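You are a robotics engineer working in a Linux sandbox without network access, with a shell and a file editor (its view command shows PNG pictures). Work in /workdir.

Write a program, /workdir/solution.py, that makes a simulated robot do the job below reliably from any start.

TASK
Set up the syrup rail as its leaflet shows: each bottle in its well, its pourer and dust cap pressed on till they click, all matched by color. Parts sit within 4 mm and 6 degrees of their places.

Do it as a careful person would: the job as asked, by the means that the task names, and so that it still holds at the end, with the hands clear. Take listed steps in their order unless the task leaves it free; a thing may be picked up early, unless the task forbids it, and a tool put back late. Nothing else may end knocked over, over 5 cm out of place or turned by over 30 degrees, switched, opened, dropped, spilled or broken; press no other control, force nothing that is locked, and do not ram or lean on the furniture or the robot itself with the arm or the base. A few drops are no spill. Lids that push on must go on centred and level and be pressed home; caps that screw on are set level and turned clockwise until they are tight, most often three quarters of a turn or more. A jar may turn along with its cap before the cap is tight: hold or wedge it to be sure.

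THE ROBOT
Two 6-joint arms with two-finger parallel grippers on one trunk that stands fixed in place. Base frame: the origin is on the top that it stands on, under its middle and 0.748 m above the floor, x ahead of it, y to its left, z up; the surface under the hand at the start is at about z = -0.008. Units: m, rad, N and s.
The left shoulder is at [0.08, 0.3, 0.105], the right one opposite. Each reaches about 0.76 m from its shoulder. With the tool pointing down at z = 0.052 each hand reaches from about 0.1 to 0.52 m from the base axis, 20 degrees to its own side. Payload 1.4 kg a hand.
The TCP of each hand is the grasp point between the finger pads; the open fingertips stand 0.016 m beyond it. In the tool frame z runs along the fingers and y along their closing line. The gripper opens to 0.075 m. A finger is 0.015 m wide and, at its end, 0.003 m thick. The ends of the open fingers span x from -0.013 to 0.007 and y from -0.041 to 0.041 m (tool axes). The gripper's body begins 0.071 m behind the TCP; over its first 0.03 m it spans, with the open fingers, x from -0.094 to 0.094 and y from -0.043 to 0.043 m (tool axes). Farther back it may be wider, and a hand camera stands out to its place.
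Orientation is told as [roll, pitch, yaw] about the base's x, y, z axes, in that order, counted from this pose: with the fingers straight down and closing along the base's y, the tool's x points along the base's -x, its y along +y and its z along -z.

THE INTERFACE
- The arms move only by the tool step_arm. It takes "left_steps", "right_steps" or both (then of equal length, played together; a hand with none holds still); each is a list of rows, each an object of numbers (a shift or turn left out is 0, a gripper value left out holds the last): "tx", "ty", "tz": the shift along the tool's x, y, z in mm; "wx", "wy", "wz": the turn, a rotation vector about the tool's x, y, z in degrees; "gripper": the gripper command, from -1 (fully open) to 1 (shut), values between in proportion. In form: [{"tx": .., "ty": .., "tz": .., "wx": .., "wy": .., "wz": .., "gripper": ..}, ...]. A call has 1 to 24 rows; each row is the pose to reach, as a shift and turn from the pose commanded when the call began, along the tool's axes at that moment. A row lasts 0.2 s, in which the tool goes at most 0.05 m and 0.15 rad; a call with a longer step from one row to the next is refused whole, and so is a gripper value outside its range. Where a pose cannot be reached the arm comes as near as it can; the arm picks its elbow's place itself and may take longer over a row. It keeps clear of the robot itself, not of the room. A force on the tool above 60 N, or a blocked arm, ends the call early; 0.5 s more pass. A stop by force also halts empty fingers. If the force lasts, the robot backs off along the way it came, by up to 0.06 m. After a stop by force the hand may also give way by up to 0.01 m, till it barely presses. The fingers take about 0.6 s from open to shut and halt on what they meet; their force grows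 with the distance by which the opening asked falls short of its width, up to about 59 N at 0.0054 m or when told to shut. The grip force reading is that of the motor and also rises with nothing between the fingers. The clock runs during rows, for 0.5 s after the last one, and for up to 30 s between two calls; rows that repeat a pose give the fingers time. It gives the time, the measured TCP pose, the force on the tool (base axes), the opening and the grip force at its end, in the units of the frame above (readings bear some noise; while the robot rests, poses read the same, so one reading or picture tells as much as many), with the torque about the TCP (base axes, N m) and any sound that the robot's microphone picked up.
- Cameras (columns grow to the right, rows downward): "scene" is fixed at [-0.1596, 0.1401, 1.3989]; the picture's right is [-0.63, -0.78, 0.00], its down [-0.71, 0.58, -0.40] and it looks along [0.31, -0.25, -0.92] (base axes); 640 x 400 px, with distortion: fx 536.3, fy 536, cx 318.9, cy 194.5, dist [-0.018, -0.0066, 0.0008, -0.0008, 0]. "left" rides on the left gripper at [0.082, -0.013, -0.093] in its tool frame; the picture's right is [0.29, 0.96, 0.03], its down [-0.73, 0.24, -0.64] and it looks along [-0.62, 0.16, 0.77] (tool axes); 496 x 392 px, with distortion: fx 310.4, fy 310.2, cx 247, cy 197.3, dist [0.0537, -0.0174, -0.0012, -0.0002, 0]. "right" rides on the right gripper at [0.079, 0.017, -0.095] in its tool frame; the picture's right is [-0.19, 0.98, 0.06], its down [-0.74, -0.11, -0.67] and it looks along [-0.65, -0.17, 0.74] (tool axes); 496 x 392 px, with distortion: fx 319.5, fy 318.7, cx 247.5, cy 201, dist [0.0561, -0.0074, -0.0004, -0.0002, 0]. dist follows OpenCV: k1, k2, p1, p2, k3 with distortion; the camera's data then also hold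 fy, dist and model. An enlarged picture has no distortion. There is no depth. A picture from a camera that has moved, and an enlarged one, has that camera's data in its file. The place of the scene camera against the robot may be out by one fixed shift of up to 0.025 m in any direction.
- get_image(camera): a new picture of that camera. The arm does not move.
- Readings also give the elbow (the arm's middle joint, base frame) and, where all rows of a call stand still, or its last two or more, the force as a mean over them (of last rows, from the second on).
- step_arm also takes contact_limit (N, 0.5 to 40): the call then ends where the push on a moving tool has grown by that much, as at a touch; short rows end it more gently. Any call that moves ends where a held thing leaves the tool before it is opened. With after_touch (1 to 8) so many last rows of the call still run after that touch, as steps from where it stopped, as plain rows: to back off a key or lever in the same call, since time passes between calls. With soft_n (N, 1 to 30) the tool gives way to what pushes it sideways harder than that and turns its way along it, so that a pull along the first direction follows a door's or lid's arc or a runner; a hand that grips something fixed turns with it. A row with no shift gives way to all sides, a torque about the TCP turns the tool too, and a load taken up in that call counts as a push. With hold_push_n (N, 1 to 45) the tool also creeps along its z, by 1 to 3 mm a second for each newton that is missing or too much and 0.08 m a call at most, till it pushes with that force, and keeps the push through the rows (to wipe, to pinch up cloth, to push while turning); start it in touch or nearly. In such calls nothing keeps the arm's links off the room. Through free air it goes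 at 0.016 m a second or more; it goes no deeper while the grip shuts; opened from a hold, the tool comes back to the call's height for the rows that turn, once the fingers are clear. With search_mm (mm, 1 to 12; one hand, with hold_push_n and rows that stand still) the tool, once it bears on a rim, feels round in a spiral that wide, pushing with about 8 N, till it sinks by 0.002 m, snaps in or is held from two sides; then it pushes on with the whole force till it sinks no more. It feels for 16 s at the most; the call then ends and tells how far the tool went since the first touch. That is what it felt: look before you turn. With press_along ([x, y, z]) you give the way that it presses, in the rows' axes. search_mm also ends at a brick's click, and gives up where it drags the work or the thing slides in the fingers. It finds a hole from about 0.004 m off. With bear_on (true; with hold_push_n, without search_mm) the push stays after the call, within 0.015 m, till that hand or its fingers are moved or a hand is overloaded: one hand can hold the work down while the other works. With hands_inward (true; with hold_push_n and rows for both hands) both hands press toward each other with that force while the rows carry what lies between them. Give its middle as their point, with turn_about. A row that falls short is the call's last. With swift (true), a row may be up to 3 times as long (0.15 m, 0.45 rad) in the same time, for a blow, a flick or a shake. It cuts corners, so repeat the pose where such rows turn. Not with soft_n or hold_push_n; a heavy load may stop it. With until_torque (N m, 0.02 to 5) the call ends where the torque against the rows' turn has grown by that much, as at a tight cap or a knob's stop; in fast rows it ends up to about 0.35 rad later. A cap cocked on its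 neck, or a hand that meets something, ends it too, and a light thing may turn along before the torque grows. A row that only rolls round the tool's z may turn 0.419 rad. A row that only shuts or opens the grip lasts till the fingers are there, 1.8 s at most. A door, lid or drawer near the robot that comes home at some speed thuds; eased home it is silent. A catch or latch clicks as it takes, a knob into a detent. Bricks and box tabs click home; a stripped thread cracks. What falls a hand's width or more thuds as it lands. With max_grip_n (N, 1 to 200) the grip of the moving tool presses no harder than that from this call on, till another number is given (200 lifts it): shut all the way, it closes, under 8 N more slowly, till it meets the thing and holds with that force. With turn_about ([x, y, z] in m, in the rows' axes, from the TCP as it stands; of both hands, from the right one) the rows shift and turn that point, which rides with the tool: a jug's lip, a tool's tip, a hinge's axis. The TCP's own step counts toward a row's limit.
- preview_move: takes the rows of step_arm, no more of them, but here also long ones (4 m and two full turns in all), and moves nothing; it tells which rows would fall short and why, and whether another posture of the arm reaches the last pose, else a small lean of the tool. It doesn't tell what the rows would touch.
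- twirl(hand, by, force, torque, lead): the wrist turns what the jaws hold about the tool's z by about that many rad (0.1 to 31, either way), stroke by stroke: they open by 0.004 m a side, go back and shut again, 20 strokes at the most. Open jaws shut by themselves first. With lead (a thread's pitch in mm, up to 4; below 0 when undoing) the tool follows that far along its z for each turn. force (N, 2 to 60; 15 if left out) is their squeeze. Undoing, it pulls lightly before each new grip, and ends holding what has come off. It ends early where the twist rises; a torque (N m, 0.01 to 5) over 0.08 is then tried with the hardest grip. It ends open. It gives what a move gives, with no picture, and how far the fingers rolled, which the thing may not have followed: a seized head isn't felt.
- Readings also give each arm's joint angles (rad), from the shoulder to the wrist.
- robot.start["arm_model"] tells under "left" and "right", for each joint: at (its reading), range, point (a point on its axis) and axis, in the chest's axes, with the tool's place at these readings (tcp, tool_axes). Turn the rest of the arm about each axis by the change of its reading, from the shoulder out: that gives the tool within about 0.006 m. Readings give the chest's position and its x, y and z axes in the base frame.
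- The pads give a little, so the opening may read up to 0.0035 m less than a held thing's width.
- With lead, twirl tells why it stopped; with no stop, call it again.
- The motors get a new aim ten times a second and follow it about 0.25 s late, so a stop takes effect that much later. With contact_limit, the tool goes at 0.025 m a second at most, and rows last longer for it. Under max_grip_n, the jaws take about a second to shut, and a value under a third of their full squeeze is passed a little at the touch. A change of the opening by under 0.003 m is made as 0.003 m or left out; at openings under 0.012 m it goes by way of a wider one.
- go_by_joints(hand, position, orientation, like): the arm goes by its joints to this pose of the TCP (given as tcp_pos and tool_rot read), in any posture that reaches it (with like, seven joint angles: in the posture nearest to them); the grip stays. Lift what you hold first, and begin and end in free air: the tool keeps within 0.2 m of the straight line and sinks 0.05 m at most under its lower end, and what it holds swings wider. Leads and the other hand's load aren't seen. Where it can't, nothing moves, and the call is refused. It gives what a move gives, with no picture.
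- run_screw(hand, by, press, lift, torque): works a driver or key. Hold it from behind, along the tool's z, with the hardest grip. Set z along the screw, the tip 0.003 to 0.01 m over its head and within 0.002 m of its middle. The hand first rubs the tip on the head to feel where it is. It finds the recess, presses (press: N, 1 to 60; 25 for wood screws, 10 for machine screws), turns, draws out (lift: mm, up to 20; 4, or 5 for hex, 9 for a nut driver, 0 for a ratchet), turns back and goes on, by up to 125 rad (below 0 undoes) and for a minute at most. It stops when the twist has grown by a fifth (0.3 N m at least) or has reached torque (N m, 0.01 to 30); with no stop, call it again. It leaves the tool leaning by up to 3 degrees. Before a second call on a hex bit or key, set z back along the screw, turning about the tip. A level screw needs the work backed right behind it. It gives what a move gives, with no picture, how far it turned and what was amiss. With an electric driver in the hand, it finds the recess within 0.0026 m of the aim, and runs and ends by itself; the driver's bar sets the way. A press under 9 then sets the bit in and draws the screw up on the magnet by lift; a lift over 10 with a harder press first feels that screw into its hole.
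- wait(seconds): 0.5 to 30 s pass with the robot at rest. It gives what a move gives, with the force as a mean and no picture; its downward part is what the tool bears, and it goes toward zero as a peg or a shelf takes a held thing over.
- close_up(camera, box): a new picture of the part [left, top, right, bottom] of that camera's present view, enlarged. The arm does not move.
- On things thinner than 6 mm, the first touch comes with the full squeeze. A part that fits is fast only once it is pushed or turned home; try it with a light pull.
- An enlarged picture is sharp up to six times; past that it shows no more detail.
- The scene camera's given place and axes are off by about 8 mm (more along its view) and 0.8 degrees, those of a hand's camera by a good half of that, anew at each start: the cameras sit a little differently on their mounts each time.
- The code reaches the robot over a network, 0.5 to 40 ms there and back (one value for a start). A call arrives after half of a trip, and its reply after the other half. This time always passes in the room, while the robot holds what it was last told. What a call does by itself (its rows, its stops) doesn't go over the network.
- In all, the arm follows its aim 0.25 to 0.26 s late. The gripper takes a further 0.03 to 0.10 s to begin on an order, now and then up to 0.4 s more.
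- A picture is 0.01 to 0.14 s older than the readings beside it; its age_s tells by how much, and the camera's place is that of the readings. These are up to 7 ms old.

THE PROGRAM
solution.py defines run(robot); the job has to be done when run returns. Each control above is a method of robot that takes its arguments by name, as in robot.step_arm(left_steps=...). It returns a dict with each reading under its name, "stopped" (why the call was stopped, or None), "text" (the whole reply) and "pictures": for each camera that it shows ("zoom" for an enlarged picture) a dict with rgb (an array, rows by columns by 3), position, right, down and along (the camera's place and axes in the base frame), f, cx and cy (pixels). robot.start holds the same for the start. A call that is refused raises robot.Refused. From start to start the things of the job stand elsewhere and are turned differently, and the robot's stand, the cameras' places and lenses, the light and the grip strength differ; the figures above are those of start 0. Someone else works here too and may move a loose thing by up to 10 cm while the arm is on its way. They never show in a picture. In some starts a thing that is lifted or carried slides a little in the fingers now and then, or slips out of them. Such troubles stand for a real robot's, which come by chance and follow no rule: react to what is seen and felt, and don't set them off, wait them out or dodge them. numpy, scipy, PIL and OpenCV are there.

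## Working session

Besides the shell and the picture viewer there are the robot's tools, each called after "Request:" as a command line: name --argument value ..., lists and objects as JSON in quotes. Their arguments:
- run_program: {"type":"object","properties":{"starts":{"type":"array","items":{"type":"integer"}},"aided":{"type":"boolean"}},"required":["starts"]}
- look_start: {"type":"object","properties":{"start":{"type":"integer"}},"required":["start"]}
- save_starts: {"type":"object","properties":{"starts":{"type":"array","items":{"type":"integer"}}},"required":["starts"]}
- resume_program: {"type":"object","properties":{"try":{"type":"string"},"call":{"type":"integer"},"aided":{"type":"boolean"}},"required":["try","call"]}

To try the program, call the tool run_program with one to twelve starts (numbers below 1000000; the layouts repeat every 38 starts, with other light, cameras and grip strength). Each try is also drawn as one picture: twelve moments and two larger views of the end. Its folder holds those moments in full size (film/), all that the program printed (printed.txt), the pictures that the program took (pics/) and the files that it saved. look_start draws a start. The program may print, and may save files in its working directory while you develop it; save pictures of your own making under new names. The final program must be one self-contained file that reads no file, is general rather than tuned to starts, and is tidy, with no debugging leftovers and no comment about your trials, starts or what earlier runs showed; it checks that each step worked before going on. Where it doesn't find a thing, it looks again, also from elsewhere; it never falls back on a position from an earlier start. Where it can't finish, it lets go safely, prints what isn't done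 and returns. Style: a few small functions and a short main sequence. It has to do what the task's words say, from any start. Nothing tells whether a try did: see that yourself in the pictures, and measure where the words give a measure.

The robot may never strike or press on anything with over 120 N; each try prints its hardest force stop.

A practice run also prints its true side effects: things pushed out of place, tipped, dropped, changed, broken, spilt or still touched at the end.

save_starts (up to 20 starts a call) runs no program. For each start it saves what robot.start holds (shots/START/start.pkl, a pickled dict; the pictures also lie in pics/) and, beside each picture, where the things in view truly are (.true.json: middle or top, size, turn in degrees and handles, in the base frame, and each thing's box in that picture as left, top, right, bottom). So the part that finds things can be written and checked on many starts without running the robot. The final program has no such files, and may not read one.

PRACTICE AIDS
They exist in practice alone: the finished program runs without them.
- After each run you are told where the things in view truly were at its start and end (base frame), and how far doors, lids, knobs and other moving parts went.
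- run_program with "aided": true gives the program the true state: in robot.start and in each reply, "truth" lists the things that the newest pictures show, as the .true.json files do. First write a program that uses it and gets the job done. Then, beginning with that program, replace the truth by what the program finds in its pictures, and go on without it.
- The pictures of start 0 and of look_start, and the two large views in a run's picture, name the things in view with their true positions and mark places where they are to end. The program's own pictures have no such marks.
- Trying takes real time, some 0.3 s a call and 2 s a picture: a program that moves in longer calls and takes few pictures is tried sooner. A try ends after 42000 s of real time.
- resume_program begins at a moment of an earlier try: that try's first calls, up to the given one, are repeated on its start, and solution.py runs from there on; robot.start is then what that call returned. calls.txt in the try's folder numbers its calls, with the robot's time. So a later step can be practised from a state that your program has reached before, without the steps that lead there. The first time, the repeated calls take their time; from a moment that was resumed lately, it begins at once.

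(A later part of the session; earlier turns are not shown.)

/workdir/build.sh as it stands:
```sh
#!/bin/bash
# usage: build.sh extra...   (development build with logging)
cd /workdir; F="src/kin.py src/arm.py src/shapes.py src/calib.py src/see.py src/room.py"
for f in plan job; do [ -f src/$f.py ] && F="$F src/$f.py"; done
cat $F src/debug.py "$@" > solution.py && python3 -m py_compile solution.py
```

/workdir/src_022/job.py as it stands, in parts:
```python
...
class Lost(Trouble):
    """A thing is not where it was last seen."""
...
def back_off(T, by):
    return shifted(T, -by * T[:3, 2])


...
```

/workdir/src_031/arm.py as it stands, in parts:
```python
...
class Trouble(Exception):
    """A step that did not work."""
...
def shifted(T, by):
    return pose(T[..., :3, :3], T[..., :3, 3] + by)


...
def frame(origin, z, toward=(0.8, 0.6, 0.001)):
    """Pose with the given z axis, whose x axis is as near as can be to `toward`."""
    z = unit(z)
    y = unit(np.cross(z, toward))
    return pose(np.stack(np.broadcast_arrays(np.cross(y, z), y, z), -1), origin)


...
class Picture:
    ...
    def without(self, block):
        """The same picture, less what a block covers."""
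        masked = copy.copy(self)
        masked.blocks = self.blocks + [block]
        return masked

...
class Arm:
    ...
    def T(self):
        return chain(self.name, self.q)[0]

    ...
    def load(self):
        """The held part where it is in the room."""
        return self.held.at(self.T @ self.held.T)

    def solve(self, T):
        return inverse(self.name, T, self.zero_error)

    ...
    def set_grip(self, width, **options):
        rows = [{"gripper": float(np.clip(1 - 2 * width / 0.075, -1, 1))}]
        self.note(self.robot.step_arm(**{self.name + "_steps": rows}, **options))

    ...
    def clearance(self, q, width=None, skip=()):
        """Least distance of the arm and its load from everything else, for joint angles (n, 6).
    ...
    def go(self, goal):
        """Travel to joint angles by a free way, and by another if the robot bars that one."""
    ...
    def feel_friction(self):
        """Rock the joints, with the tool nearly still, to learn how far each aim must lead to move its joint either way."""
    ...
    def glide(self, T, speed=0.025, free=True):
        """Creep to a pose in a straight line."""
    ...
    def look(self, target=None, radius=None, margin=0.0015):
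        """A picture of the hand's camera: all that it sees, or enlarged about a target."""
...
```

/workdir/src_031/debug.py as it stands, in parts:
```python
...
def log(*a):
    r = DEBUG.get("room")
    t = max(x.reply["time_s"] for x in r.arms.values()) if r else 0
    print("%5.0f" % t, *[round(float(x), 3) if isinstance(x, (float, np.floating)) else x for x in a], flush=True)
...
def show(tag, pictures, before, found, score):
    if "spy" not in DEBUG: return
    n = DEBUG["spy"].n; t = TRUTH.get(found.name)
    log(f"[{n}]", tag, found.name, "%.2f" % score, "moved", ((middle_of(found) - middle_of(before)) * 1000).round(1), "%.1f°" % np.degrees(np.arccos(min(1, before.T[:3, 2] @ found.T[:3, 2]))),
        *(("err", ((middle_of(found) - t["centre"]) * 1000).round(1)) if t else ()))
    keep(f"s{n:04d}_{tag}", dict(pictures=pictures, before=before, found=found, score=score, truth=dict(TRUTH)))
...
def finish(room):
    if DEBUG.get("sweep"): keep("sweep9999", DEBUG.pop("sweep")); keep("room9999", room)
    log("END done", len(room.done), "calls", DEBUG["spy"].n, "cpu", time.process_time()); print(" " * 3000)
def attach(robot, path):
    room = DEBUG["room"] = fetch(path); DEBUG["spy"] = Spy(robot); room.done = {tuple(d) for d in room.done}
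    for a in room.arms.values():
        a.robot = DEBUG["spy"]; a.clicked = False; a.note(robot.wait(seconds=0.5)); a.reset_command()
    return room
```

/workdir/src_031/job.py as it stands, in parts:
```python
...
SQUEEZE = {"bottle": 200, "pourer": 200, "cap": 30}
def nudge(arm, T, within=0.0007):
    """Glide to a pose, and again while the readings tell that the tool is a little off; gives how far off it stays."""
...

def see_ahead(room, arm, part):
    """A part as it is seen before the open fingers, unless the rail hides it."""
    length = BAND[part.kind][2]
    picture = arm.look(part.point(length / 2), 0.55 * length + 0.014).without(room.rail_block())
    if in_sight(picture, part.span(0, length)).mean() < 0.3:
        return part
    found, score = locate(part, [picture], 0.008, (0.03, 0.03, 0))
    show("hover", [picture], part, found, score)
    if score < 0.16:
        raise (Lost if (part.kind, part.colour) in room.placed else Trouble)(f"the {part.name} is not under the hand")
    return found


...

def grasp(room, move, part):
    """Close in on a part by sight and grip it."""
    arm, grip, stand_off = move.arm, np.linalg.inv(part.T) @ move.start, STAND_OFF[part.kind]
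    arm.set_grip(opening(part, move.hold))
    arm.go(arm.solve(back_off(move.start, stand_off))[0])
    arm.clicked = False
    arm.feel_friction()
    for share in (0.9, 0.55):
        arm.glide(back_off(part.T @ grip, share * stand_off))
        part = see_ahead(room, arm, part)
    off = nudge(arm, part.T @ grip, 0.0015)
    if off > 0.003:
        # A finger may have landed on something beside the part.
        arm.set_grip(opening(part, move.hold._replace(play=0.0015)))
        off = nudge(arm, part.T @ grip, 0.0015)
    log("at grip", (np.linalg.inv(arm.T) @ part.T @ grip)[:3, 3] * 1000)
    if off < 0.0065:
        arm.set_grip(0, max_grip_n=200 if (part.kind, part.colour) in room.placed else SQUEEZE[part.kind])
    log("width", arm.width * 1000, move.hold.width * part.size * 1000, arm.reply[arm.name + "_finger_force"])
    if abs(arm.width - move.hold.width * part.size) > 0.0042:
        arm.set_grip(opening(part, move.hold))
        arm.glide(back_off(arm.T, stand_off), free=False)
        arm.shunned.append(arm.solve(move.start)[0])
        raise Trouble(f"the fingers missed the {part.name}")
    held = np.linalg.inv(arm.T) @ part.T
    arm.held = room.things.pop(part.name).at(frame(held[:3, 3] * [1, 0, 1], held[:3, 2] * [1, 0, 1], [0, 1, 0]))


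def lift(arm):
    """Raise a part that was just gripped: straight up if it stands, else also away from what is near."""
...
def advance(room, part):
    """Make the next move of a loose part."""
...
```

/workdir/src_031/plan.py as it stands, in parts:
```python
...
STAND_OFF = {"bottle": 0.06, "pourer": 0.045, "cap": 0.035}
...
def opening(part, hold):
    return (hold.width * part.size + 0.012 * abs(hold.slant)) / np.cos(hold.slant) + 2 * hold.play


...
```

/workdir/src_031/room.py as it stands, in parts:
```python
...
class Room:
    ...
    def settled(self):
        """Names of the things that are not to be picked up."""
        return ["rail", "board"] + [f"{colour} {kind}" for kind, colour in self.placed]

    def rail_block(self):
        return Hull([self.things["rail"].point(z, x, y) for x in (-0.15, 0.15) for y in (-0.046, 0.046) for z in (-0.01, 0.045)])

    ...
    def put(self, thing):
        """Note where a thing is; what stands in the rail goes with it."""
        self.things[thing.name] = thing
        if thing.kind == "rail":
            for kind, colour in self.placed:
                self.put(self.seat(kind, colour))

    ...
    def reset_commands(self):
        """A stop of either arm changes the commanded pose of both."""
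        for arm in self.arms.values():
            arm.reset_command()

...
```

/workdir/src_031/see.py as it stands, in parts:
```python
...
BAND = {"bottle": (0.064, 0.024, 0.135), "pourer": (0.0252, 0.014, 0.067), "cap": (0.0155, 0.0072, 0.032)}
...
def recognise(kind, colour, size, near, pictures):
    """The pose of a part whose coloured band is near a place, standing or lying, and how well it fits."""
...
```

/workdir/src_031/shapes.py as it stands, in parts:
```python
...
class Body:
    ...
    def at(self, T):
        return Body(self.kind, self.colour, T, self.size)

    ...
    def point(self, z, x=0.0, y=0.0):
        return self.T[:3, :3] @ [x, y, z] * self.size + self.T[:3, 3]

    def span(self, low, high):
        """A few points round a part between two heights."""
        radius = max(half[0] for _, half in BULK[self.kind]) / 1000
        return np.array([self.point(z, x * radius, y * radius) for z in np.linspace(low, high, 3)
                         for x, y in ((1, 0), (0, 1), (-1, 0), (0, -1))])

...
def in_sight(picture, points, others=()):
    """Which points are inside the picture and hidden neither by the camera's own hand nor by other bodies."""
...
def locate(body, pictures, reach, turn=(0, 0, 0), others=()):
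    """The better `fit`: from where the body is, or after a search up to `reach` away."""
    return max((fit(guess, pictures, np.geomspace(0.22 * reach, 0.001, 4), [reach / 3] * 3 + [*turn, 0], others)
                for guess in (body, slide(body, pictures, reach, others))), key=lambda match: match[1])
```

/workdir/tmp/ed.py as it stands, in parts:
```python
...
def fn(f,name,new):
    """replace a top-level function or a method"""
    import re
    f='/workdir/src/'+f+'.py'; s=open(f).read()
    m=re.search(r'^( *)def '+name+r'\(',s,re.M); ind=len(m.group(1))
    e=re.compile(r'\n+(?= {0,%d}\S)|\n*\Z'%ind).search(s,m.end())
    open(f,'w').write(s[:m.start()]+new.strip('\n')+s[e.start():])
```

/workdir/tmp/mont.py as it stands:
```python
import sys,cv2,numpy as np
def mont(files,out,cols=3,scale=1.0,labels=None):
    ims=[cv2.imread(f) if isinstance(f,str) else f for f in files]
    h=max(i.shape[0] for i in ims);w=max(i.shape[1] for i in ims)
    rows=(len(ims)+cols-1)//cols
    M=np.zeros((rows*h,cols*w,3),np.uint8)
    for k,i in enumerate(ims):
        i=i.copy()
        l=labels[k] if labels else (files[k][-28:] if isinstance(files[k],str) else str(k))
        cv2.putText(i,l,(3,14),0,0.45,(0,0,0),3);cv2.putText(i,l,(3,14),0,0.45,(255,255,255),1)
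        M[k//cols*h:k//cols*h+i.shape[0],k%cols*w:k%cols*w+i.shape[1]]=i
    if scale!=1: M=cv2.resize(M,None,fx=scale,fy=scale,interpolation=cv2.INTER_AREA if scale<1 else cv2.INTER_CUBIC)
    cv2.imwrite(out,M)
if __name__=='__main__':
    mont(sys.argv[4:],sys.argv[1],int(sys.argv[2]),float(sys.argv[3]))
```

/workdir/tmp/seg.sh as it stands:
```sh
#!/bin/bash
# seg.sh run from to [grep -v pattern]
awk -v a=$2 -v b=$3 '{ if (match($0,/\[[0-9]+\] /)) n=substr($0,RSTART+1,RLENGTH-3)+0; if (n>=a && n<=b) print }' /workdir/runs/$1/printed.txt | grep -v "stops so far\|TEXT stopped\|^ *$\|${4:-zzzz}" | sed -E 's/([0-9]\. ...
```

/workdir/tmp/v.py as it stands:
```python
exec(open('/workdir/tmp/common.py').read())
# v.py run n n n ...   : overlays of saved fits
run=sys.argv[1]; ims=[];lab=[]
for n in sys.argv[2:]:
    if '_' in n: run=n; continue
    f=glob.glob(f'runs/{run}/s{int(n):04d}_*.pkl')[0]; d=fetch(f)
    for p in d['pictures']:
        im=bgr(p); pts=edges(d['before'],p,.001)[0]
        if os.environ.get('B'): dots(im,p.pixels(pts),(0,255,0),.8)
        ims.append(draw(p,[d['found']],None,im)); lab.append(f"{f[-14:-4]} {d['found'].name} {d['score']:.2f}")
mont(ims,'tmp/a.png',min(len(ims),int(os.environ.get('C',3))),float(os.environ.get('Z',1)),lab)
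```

```bash
cd /workdir && grep "green pourer" runs/028_start15/printed.txt | cut -c1-130 | head -24; echo; bash tmp/seg.sh 031_start27 562 600 | cut -c1-220;  bash tmp/seg.sh 031_start27 917 975 | cut -c1-120; grep -B3 -A3 -i thud runs/031_start27/printed.txt runs/031_start36/printed.txt -h| cut -c1-150
```

```text
  724 [547] inspect green pourer 0.38 moved [-0.5 -0.7  3.5] 0.6° err [-1.3  5.6 -5.3]
  724 [551] MOVE green pourer right cost 5.5 tilt 125 (0.054, 0.005) lying -> [0.142 0.033 0.001]
  746 [559] hover green pourer 0.00 moved [-0.1  0.1 -0.1] 0.1° err [-20.3  50.7  -5.4]
  746 TROUBLE the green pourer is not under the hand
 1075 [794] inspect green pourer 0.34 moved [ 18.9 -45.1  -0.9] 1.2° err [-1.4  5.5 -6.2]
 1082 [802] inspect green pourer 0.29 moved [-0.1  0.8  1.4] 1.4° err [-1.   5.8 -6.2]
 1082 [806] MOVE green pourer right cost 5.5 tilt 125 (0.054, 0.005) lying -> [ 0.13  0.08 -0.  ]
 1103 [814] hover green pourer 0.11 moved [ 0.6 -8.1 -0.2] 0.6° err [-3.4 16.7 -9.4]
 1103 TROUBLE the green pourer is not under the hand
 1254 [917] inspect green pourer 0.33 moved [  2.3 -20.7   3.1] 26.4° err [-1.7  4.1 -6.1]
 1254 [921] MOVE green pourer right cost 5.4 tilt 110 (0.054, 0.005) lying -> [ 0.104 -0.002 -0.   ]
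 1273 [929] hover green pourer 0.39 moved [1.4 3.9 1.6] 0.8° err [-0.3  8.  -4.5]
 1275 [931] hover green pourer 0.39 moved [-0.5 -0.2  0.3] 0.2° err [-0.8  7.8 -4.2]
 1285 [937] held green pourer 0.53 moved [-0.1 -0.6 -0.1] 2.1° err [-1.  6. -4.]
 1318 [955] inspect green pourer 0.43 moved [ 3.5  2.  -3. ] 1.3° err [-2.1  0.8 -0.7]
 1318 [959] MOVE green pourer right cost 1.0 tilt 70 (0.0285, 0.009) lying -> seat
 1328 [966] hover green pourer 0.37 moved [-2.4  0.2 -0.5] 0.4° err [-4.4  1.  -1.2]
 1330 [968] hover green pourer 0.38 moved [-0.1 -0.2  0.9] 0.1° err [-4.6  0.8 -0.3]
 1340 [974] held green pourer 0.42 moved [ 0.7 -0.9  0.6] 0.5° err [-3.7  1.   0.2]
 1354 [987] held green pourer 0.38 moved [-0.   0.2 -0.1] 0.6° err [-1.3  1.9 -2.1]
 1357 [990] held green pourer 0.37 moved [ 0.1 -0.1 -0.2] 0.2° err [-4.2  2.5 -2.4]
 1385 [1013] MOVE green pourer right cost 2.6 tilt 20 (0.0285, 0.009) up -> seat
 1398 [1022] hover green pourer 0.48 moved [-0.8  2.   2.3] 0.9° err [-5.2  3.5 -1. ]
 1400 [1024] hover green pourer 0.49 moved [-0.5 -0.1 -0.1] 0.1° err [-5.7  3.3 -1.1]

 720 [562] MOVE red pourer right cost 3.9 tilt -90 (0.05, 0.0) lying -> [0.1 0.1 0.0]
 737 [570] hover red pourer 0.44 moved [-0.9 -0.5 1.1] 0.3° err [-21.3 -2.2 -0.5]
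 739 [572] hover red pourer 0.42 moved [ 0.5 -0.8 -0.1] 0.2° err [-20.8 -3. -0.5]
 745 at grip [-1.79 -0.3 -0.3]
 746 width 26.3 27.4 57.4
 749 [578] held red pourer 0.45 moved [ 0.8 -0.3 0.3] 0.4° err [-21.5 -2.5 0. ]
 768 TEXT right hand out of reach, approached as far as the arm can: row 4 (row 4: the arm would meet the robot's body; short by 0.0 m and 0.0 rad)
 769 STOP None [ 1.4 0.7 1.1 1.1 1.5 -0.3] [ 1.4 0.8 1.1 1.0 1.5 -0.3]
 785 set down -0.0 2.8
 790 TROUBLE the right arm fell short
 1229 [917] MOVE green cap right cost 4.6 tilt 65 (0.0, 0.05) lying -> seat
 1243 [926] hover green cap 0.54 moved [-1.2 3. -2.4] 0.5° err [-23.5 0.1 1.7]
 1245 [928] hover green cap 0.44 moved [ 0.1 0.1 -1.5] 0.3° err [-23.4 0.2 0.2]
 1247 nudge 0.0 6.9 [ 12.0 -5.1 -23.16 40.7 -1.8 12.6] [ 0.1 -0.1 2.5 0.9 1.84 -1.0] [-14. -14. -16. -33. -12. -19. 5. 1
 1249 nudge 0.0 7.1 [ 10.3 -5.5 -25.2 38.6 -1.4 5.5] [ 0.1 -0.1 2.5 0.9 1.84 -1.0] [-19. -14. -16. -51. -12. -22. 5. 13.
 1250 nudge 0.0 7.1 [ 8.9 -9.6 -23.1 38.3 -0.7 2.2] [ 0.1 -0.1 2.5 0.9 1.84 -1.0] [-23. -14. -16. -69. -12. -23. 5. 18. 
 1253 nudge 0.0 6.7 [ 6.0 -9.08 -20.7 25.2 5.3 1.5] [ 0.1 -0.1 2.5 0.9 1.8 -1.0] [-11. -14. -16. -26. -15. -13. 5. 13. 2
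 1255 nudge 0.0 6.9 [ 6.5 -9.8 -21.53 24.1 3.51 3.9] [ 0.1 -0.1 2.5 0.9 1.8 -1.0] [-14. -14. -16. -37. -16. -13. 5. 17. 
 1256 nudge 0.0 7.5 [ 6.7 -10.2 -23.0 23.29 3.4 2.7] [ 0.1 -0.1 2.5 0.9 1.8 -1.0] [-18. -14. -16. -48. -18. -13. 5. 22. 
 1256 at grip [-0.1 3.2 6.8]
 1256 width 17.3 14.1 0.0
 1260 [937] held green cap 0.04 moved [-0.1 -8.5 2.1] 0.1° err [-21.4 6.7 42.9]
 1296 set down -0.0 -9.06
 1301 TROUBLE the green cap does not sit well in the fingers
 1316 [966] inspect red cap 0.08 moved [ -3.4 5.3 -20.8] 15.0° err [-41.4 -22. -23. ]
 1322 [974] inspect red cap 0.46 moved [16.5 25. 1.3] 63.1° err [-23.9 -3.1 2.1]
 1677   pressed 21.0 [-0.6, 0.0, 18.9] [-8.884  2.044 -7.23 ]
 1679   pressed 23.0 [-2.1, 0.9, 20.5] [-9.543  2.353 -7.437]
 1681   after true(fwd,left,up) [0. 0. 1.] tilt 2
 1682    TEXT heard: thud
 1685 [1274] MOVE blue cap right cost 1.1 tilt 20 (0.018, 0.0055) up -> seat
 1696 [1282] hover blue cap 0.75 moved [-0.9  1.  -0. ] 1.3° err [-16.6   1.1  -2.9]
 1698 [1284] hover blue cap 0.70 moved [ 0.4 -0.6 -0.1] 0.2° err [-16.2   0.6  -3. ]
--
 1476 [1049] hover red cap 0.63 moved [ 0.5 -0.7  0.4] 0.1° err [14.7 -5.7  2.4]
 1478 at grip [-0.071 -0.379 -0.589]
 1480 width 14.3 14.946 27.9
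 1480    TEXT heard: thud
 1483 [1053] held red cap 0.56 moved [-0.5  0.  -0.1] 0.1° err [14.7 -4.8  1.7]
 1490 [1059] rail red pourer 0.44 moved [ 2.7  3.4 -2.5] 0.0° err [10.6 -2.2 -4.8]
 1497 [1065] held red cap 0.28 moved [-0.2 -1.  -0. ] 0.8° err [11.2 -4.7 -4.8]
```

```bash
cd /workdir && bash tmp/seg.sh 031_start37 262 280 | cut -c1-250;  bash tmp/seg.sh 031_start37 349 385 | cut -c1-120; bash tmp/seg.sh 031_start37 641 680 | cut -c1-120; bash tmp/seg.sh 031_start37 945 1058 | cut -c1-160;
```

```text
 341 [262] MOVE red bottle left cost 2.8 tilt -60 (0.0, 0.01) lying -> [ 0.14 0.04 -0.0]
 362 [269] hover red bottle 0.46 moved [2.1 0.2 0.3] 0.2° err [-4.2 1.9 -0.7]
 365 [271] hover red bottle 0.44 moved [0.7 0. 0. ] 0.1° err [-3.5 2. -0.6]
 365 TEXT left hand out of reach, approached as far as the arm can: row 7 (row 7: the arm would meet the robot's body; short by 0.0 m and 0.0 rad)
 367 STOP None [ 1.3 -0.48 2.5 0.7 2.07 0.7] [ 1.2 -0.46 2.6 0.6 2.0 0.6]
 368 TROUBLE the left arm fell short
 466 [349] MOVE blue bottle right cost 5.7 tilt 140 (0.0, 0.01) lying -> [ 0.0 -0.1 0.01 ]
 490 [357] hover blue bottle 0.47 moved [-0.1 1.1 1.3] 0.4° err [-5.8 6.1 -4.8]
 492 [359] hover blue bottle 0.50 moved [ 0.7 -1.4 -0.5] 0.2° err [-5.1 4.7 -5.3]
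 495 nudge 0.0 2.0 [ 3.1 4.4 -5.6 5.2 -0.4 0.5] [0.7 0.8 1.0 0.6 2.2 0.8] [ -5. -21. -12. -19. -13. -10. 7. 21. 13. 10. 
 497 at grip [-0.5 -0.7 -0.0]
 498 width 41.8 45.0 58.5
 501 [364] held blue bottle 0.10 moved [-10.1 1.1 1.2] 0.2° err [-12. 6.2 14.8]
 516 set down 0.0 27.9
 522 TROUBLE the blue bottle does not sit well in the fingers
 877 [641] MOVE green pourer left cost 0.4 tilt 55 (0.05, 0.0) lying -> seat
 887 [648] hover green pourer 0.40 moved [ 0.3 1.8 -1.3] 0.8° err [-5. 2.5 -3.2]
 889 [650] hover green pourer 0.42 moved [0.3 0.1 0.5] 0.4° err [-4.7 2.6 -2.7]
 892 nudge 0.0 9.3 [-14.1 -13.9 -13.4 31.1 -6.6 -3.9] [0.8 0.5 1.8 1.1 1.0 0.71 ] [ -3. -27. -13. -27. -18. -10. 14. 23.
 894 nudge 0.0 8.8 [ -9.8 -17.7 -10.0 13.0 -13.5 -1.6] [0.8 0.5 1.8 1.1 1.0 0.71 ] [ -3. -27. -13. -19. -21. -10. 12. 25
 894 at grip [-2.1 2.6 8.1]
 894 width 28.8 26.3 0.1
 897 [655] held green pourer 0.14 moved [ 0.9 -0.8 -0.1] 0.9° err [-2.8 -0.3 39.2]
 904 [661] rail green bottle 0.36 moved [ 0.4 2.1 -1.6] 0.0° err [-1. 3.7 -3.1]
 911 [667] held green pourer 0.05 moved [-0.1 1.8 3.5] 0.1° err [ 141.4 -193.5 169.5]
 924 set down 0.0 9.8
 928 TROUBLE the green pourer does not sit well in the fingers
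 1263 [949] inspect green pourer 0.47 moved [1. 0.9 1.2] 0.7° err [-6.1 2.9 -0.6]
 1269 [954] MOVE green pourer left cost 0.5 tilt 60 (0.05, 0.0) lying -> seat
 1276 [960] hover green pourer 0.40 moved [ 1.5 -0.7 -2.2] 0.7° err [-4.6 2.1 -2.8]
 1279 [962] hover green pourer 0.51 moved [-0. 0.2 0.2] 0.0° err [-4.6 2.4 -2.6]
 1283 at grip [-0.2 -0.4 -1.1]
 1284 width 24.8 26.3 59.0
 1287 [967] held green pourer 0.50 moved [0.4 0.5 0.1] 0.3° err [-3.5 2.6 -2. ]
 1289 STOP stopped in row 5 (left hand): the held thing left the tool; the commanded pose is now the measured one [0.8 0.3 1.8 0.7 1.15 1.0] [0.8 0.1 
 1292 TROUBLE the left arm was stopped in row 5 (left hand): the held thing left the tool; the commanded pose is now the measured one
 1390 rail 0.2 (array([ 0.2, -0.2, -0.0]), np.float64(0.94016574367519))
 1390 found gc0.23 gp0.10 rc0.19 yc0.04 bc0.27
 1414 [1054] inspect green pourer 0.29 moved [1.4 0.4 4. ] 1.8° err [-2.8 -0.3 -0.8]
 1414 [1058] MOVE green pourer right cost 4.3 tilt 95 (0.0, 0.0) lying -> [ 0.1 -0.0 0.0]
```

```bash
cd /workdir && C=4 python tmp/v.py 031_start37 637 650 655 359 364 031_start27 913 928 031_start36 749 842 943
```

```text
(no output)
```

View /workdir/tmp/a.png

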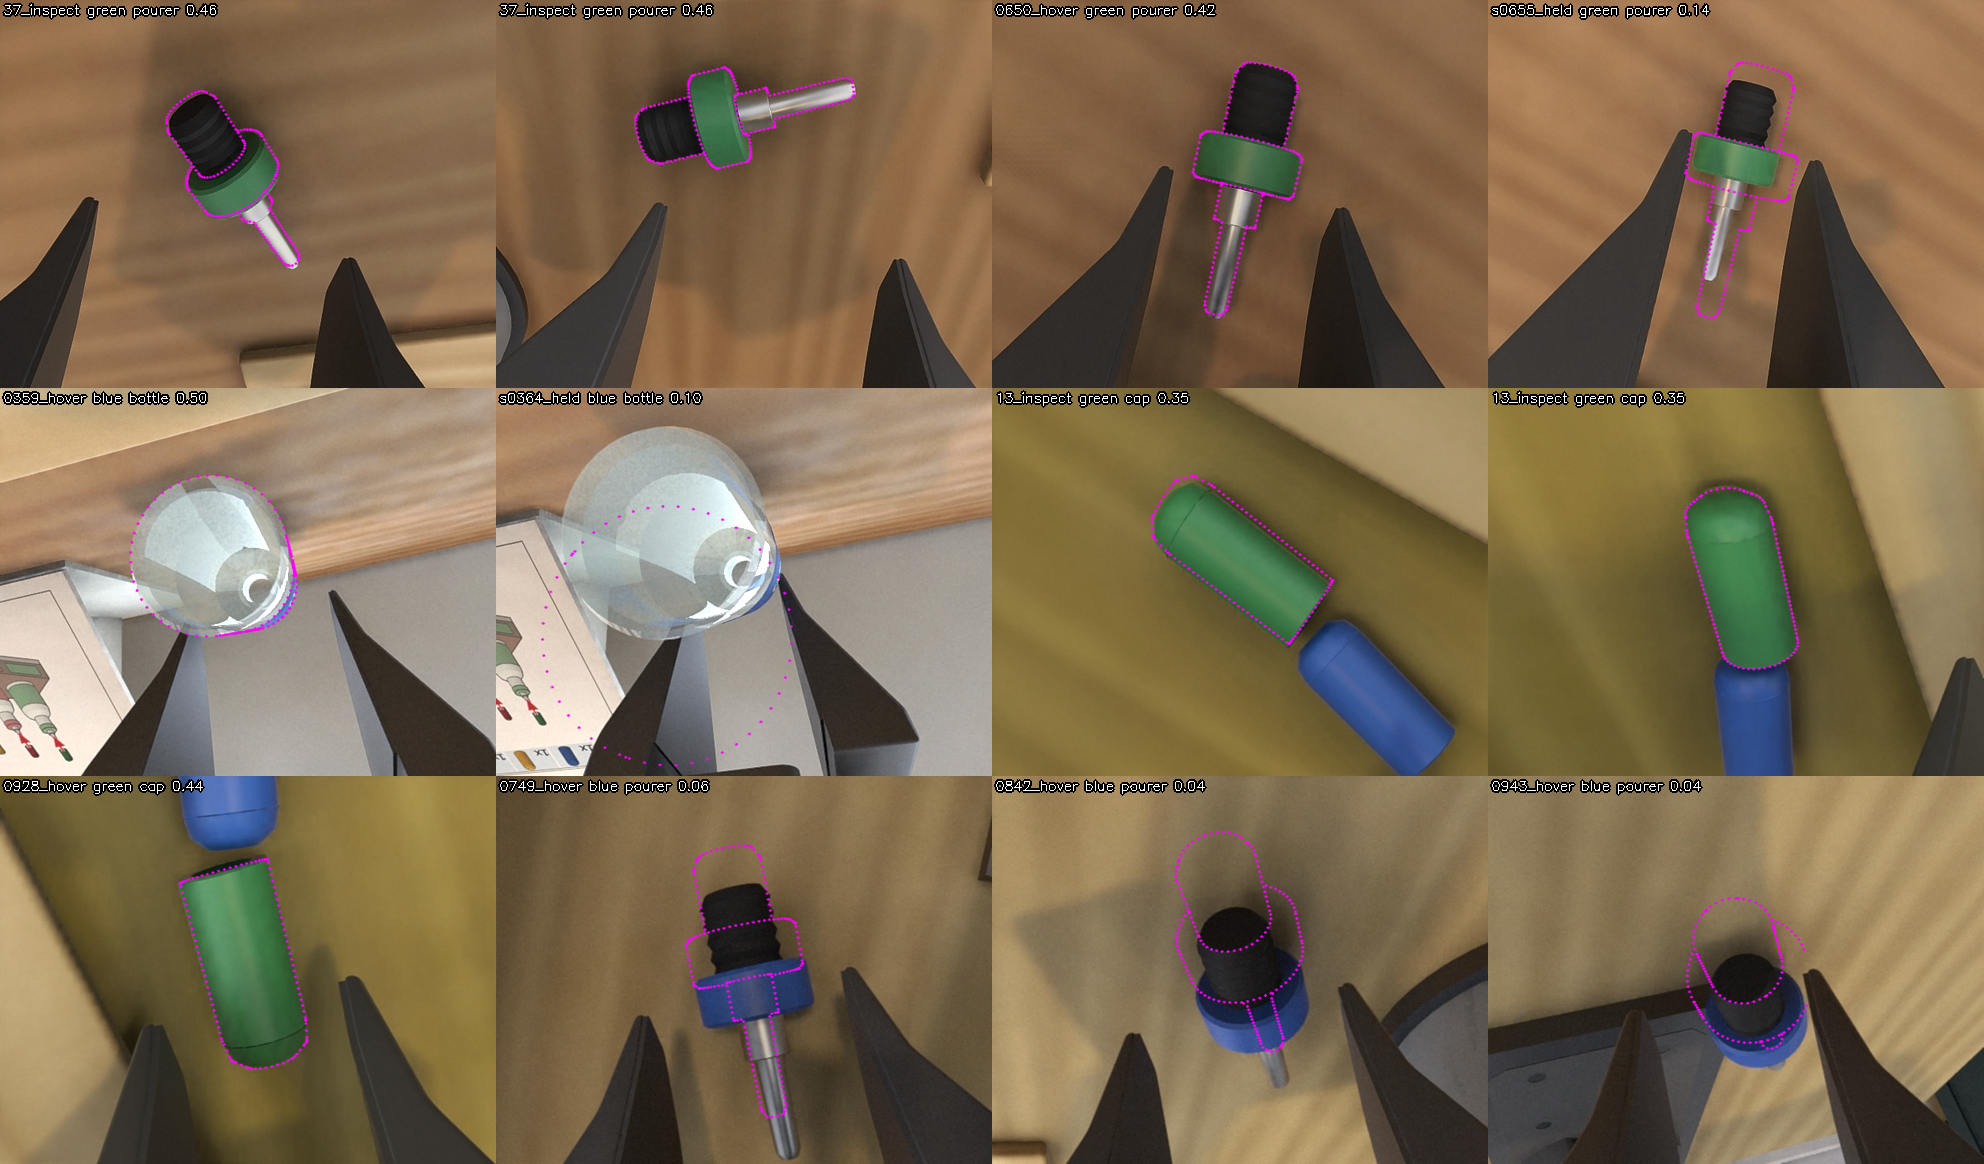

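```bash
cd /workdir && cat > tmp/e32.py <<'E'
import sys; sys.path.insert(0,'tmp')
from ed import *
fn('job','see_ahead','''def see_shift(arm, part):
    """A part shifted along the table to where the hand's camera sees it now, or None."""
    height = BAND[part.kind][0]
    picture = arm.look(part.point(height), 0.09)
    found, score = recognise(part.kind, part.colour, part.size, part.point(height), [picture])
    show("shift", [picture], part, found, score)
    ray, moved = found.point(height) - picture.T[:3, 3], found.point(height) - part.point(height)
    return part.at(shifted(part.T, moved - ray * moved[2] / ray[2])) if score > 0.1 else None


def hover(room, arm, part, grip, stand_off):
    """Bring the open fingers before a part, following it if it has shifted; gives it as seen from there, unless the rail hides it."""
    length = BAND[part.kind][2]
    for reach in (0.008, 0.013, 0.013):
        arm.glide(back_off(part.T @ grip, stand_off))
        picture = arm.look(part.point(length / 2), 0.55 * length + 0.006 + reach).without(room.rail_block())
        if in_sight(picture, part.span(0, length)).mean() < 0.3:
            return part
        found, score = locate(part, [picture], reach, (0.03, 0.03, 0))
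        show("hover", [picture], part, found, score)
        if score > 0.16:
            return found
        if part.name in room.settled():
            raise Lost(f"the {part.name} is not in its seat")
        part = see_shift(arm, part)
        if not part:
            break
        room.put(part)
        q, margin = arm.solve(back_off(part.T @ grip, np.array([[stand_off], [0]])))
        way = np.r_[np.linspace(arm.q, q[0], 10), np.linspace(*q, 5)]
        if margin.min() < 0.04 or arm.clearance(way, skip=(part.name,)).min() < 0.002:
            break
    raise Trouble(f"the {found.name} is not under the hand")
''')
fn('job','grasp','''def grasp(room, move, part):
    """Close in on a part by sight and grip it."""
    arm, grip, stand_off = move.arm, np.linalg.inv(part.T) @ move.start, STAND_OFF[part.kind]
    arm.set_grip(opening(part, move.hold))
    arm.go(arm.solve(back_off(move.start, stand_off))[0])
    arm.clicked = False
    arm.feel_friction()
    for share in (0.9, 0.55):
        part = hover(room, arm, part, grip, share * stand_off)
    off = nudge(arm, part.T @ grip, 0.0015)
    if off > 0.003:
        # A finger may have landed on something beside the part.
        arm.set_grip(opening(part, move.hold._replace(play=0.002)))
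        off = nudge(arm, part.T @ grip, 0.0015)
    log("at grip", (np.linalg.inv(arm.T) @ part.T @ grip)[:3, 3] * 1000)
    if off < 0.009:
        arm.set_grip(0, max_grip_n=200 if part.name in room.settled() else SQUEEZE[part.kind])
    log("width", arm.width * 1000, move.hold.width * part.size * 1000, arm.reply[arm.name + "_finger_force"])
    if off > 0.009 or abs(arm.width - move.hold.width * part.size) > 0.0042:
        arm.set_grip(opening(part, move.hold))
        arm.glide(back_off(arm.T, stand_off), free=False)
        arm.shunned.append(arm.solve(move.start)[0])
        raise Trouble(f"the fingers missed the {part.name}")
    held = np.linalg.inv(arm.T) @ part.T
    # Fingers that were held back by the table and yet caught the part have it nearer than it looked.
    short = (held @ grip)[:3, 3]
    place = held[:3, 3] - short + short.clip(-0.0025, 0.0025)
    arm.held = room.things.pop(part.name).at(frame(place * [1, 0, 1], held[:3, 2] * [1, 0, 1], [0, 1, 0]))
''')
E
python tmp/e32.py && ./build.sh && grep -n "reach" src/job.py | head; sed -n '738,748p' runs/031_start36/calls.txt | cut -c1-100; cat src/exp13.py
```

```text
112:    for reach in (0.008, 0.013, 0.013):
114:        picture = arm.look(part.point(length / 2), 0.55 * length + 0.006 + reach).without(room.rail_block())
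117:        found, score = locate(part, [picture], reach, (0.03, 0.03, 0))
244:def see_below(room, arm, reach):
248:    found, score = locate(below, [picture], reach)
250:    show("aim" if reach < 0.01 else "spout", [picture], below, found, score)
738 1039.3 s close_up
739 1041.1 s preview_move
740 1041.1 s preview_move
741 1041.1 s preview_move
742 1041.1 s preview_move
743 1041.9 s step_arm
744 1044.0 s step_arm
745 1045.5 s step_arm
746 1046.6 s step_arm
747 1047.8 s step_arm
748 1049.5 s step_arm


def run(robot):
    room = attach(robot, "/workdir/runs/028_start5/room0804.pkl")
    room.placed = {tuple(d) for d in room.placed}; room.entered = {tuple(d) for d in room.entered}
    TRIES[:0] = [(10.5, 0), (-10, 0), (7, 7)]
    install(room, "cap")
    room.work_with(None)
    finish(room)
```

```bash
cd /workdir && cat > src/exp14.py <<'E'


def run(robot):
    room = attach(robot, "/workdir/runs/031_start36/room0742.pkl")
    room.placed = {tuple(d) for d in room.placed}; room.entered = {tuple(d) for d in room.entered}
    for _ in range(4):
        try:
            room.reset_commands()
            advance(room, room.things["blue pourer"])
        except Trouble as t:
            log("TROUBLE", t)
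        if ("pourer", "blue") in room.placed: break
    finish(room)
E
./build.sh src/exp14.py
```

```text
(no output)
```

Request:
resume_program --try "031_start36" --call 742 --aided true

```text
start 36: the program ran to its end; ended at 1129 s after 78 calls; force stops 0; side effects: none; picture: runs/032_start36/film.png
truly, at the start (base frame, m): syrup rail middle [0.288, -0.133, 0.016], turned -95.0 degrees; mint bottle middle [0.324, 0.125, 0.071], turned -89.0 degrees; grenadine bottle middle [0.218, 0.228, 0.071], turned -89.0 degrees; honey bottle middle [0.182, 0.076, 0.071], turned -92.0 degrees; curacao bottle middle [0.478, 0.17, 0.016], turned 86.0 degrees; green pourer middle [0.267, -0.496, 0.036], turned 140.0 degrees; green dust cap middle [0.176, -0.432, 0.008], turned 17.0 degrees; red pourer middle [0.368, -0.364, 0.016], turned -69.0 degrees; red dust cap middle [0.207, -0.534, 0.008], turned 175.0 degrees; yellow pourer middle [0.268, -0.591, 0.015], turned 45.0 degrees; blue pourer middle [0.376, -0.454, 0.007], turned -70.0 degrees; blue dust cap middle [0.048, -0.469, 0.0], turned -166.0 degrees; syrup bottle board middle [0.271, 0.176, 0.001], turned -89.0 degrees; syrup rail leaflet middle [0.532, -0.119, 0.124], turned -90.0 degrees; pourer board middle [0.249, -0.46, 0.007], turned -104.0 degrees
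truly, at the end (base frame, m): syrup rail middle [0.288, -0.133, 0.016], turned -95.0 degrees; mint bottle middle [0.297, -0.023, 0.076], turned 151.0 degrees; grenadine bottle middle [0.292, -0.095, 0.076], turned -145.0 degrees; honey bottle middle [0.284, -0.17, 0.076], turned -117.0 degrees; curacao bottle middle [0.276, -0.243, 0.076], turned 59.0 degrees; green pourer middle [0.297, -0.023, 0.162], turned 152.0 degrees; green dust cap middle [0.176, -0.432, 0.008], turned 17.0 degrees; red pourer middle [0.292, -0.095, 0.162], turned -139.0 degrees; red dust cap middle [0.208, -0.534, 0.008], turned 174.0 degrees; yellow pourer middle [0.284, -0.17, 0.162], turned 132.0 degrees; yellow dust cap middle [0.207, -0.344, 0.008], turned -78.0 degrees; blue pourer middle [0.276, -0.243, 0.162], turned -176.0 degrees; pourer board middle [0.249, -0.46, 0.007], turned -104.0 degrees; syrup rail leaflet middle [0.532, -0.119, 0.124], turned -90.0 degrees; syrup bottle board middle [0.271, 0.176, 0.001], turned -89.0 degrees
```

```bash
cd /workdir && bash tmp/seg.sh 032_start36 0 100 | cut -c1-130
```

```text
 1057 [14] inspect blue pourer 0.38 moved [-9.1 23.5 -0.2] 0.2° err [ 8.3 -0.8 -0.4]
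 1064 [22] inspect blue pourer 0.40 moved [-4.7 8.4 1.4] 0.6° err [ 7.2 -0.6 -0.2]
 1064 [26] MOVE blue pourer right cost 1.5 tilt 60 (0.05, 0.0) lying -> seat
 1074 [33] hover blue pourer 0.07 moved [ 0.2 -0.1 0.2] 1.4° err [ 12.4 -13.7 0. ]
 1074 [34] shift blue pourer 0.50 moved [-6. 13.1 0.1] 0.4° err [ 6.2 -1.4 -0.2]
 1076 [36] hover blue pourer 0.48 moved [-1.8 2.3 1.1] 0.2° err [ 6.5 -2.1 0.9]
 1078 [38] hover blue pourer 0.51 moved [ 0.1 3.1 -0.3] 0.2° err [ 7.6 -1. 0.6]
 1081 at grip [-0.3 -0.1 -0.8]
 1082 width 28.1 29.0 56.9
 1085 [42] held blue pourer 0.48 moved [-1.4 3.7 0.1] 0.5° err [ 7.3 -2. 1. ]
 1096 [50] rail blue bottle 0.37 moved [-1.1 -1.1 0.2] 0.0° err [ 5.2 -3.1 -1.6]
 1103 [56] held blue pourer 0.45 moved [ 0.3 0.2 -0.2] 0.7° err [ 7.8 -3.9 -3.1]
 1103 [57] aim blue bottle 0.31 moved [-0.4 -1. -0.7] 0.0° err [ 4.8 -4.1 -2.3]
 1105 [59] held blue pourer 0.45 moved [ 0.2 0.1 -0. ] 0.1° err [ 7.5 -3. -2.2]
 1105 [60] aim blue bottle 0.27 moved [0.6 0.9 0.7] 0.0° err [ 5.4 -3.2 -1.6]
 1110 above [0 0] [-0.8 -0.91 6.4] T [-2.9 -0.8 26.6] tilt 1
 1112 down [ -0.9 0.7 -15.45 ] T [0. 0. 4.6] tilt 1
 1116 pressed 4.0 [0.9, -0.9, 2.5] [-0.1 0.1 -1.6]
 1118 lowered [-0.3 0.6 -1.15 ] T [0. 0. 1.6] tilt 1
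 1121 pressed 9.0 [0.2, 0.9, 8.7] [ 0.1 -0.3 0.9]
 1121 TEXT heard: snap
 1123 pressed 12.0 [1.3, 0.0, 10.7] [-1.1 -0.7 0.0]
 1125 after T [-0.7 -1.2 0.6] tilt 1
 1129 END done 8 calls 76 cpu 8.67
```

```bash
cd /workdir && ./build.sh; ls runs/031_start34/pics | head -5; ls runs/031_start34/pics | wc -l; ls tmp/*.png | head -30; ls runs | head -20; python - <<'E'
import json,glob
f=sorted(glob.glob('/workdir/shots/0/pics/*.true.json'))[0]
for t in json.load(open(f))[:3] if isinstance(json.load(open(f)),list) else [json.load(open(f))]: print(str(t)[:700])
E
```

```text
000_left.json
000_left.png
000_right.json
000_right.png
000_scene.json
562
tmp/a.png
tmp/b.png
tmp/c.png
tmp/d.png
tmp/prof_bottle.png
tmp/prof_cap.png
tmp/prof_pourer.png
002_start1
004_start5
004_start6
005_start5
005_start6
006_start2
007_start2
008_start16
008_start20
008_start6
009_start12
009_start16
009_start17
009_start19
009_start23
009_start27
009_start3
009_start6
009_start7
009_start9
{'time_s': 0.0, 'things': [{'name': 'syrup rail', 'centre': [0.296, -0.191, 0.014], 'size': [0.276, 0.08, 0.043], 'yaw': -106.0, 'tilt': 0, 'foot_top_z': [-0.008, 0.035]}, {'name': 'mint bottle', 'centre': [0.376, 0.011, 0.064], 'size': [0.046, 0.046, 0.128], 'yaw': 25.0, 'tilt': 0, 'foot_top_z': [0.0, 0.128]}, {'name': 'grenadine bottle', 'centre': [0.225, 0.116, 0.057], 'size': [0.046, 0.046, 0.128], 'yaw': 3.0, 'tilt': 0, 'foot_top_z': [-0.008, 0.121]}, {'name': 'honey bottle', 'centre': [0.284, 0.036, 0.064], 'size': [0.046, 0.046, 0.128], 'yaw': 117.0, 'tilt': 0, 'foot_top_z': [0.0, 0.128]}, {'name': 'curacao bottle', 'centre': [0.451, 0.18, 0.057], 'size': [0.046, 0.046, 0.128], 'yaw':
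```

```bash
cd /workdir && python - <<'E'
exec(open('/workdir/tmp/common.py').read())
fs=sorted(glob.glob('runs/031_start34/pics/*zoom.png'))[6:30:4]
mont([cv2.imread(f) for f in fs],'tmp/a.png',3,1.25,[f[-14:] for f in fs])
E
```

```text
(no output)
```

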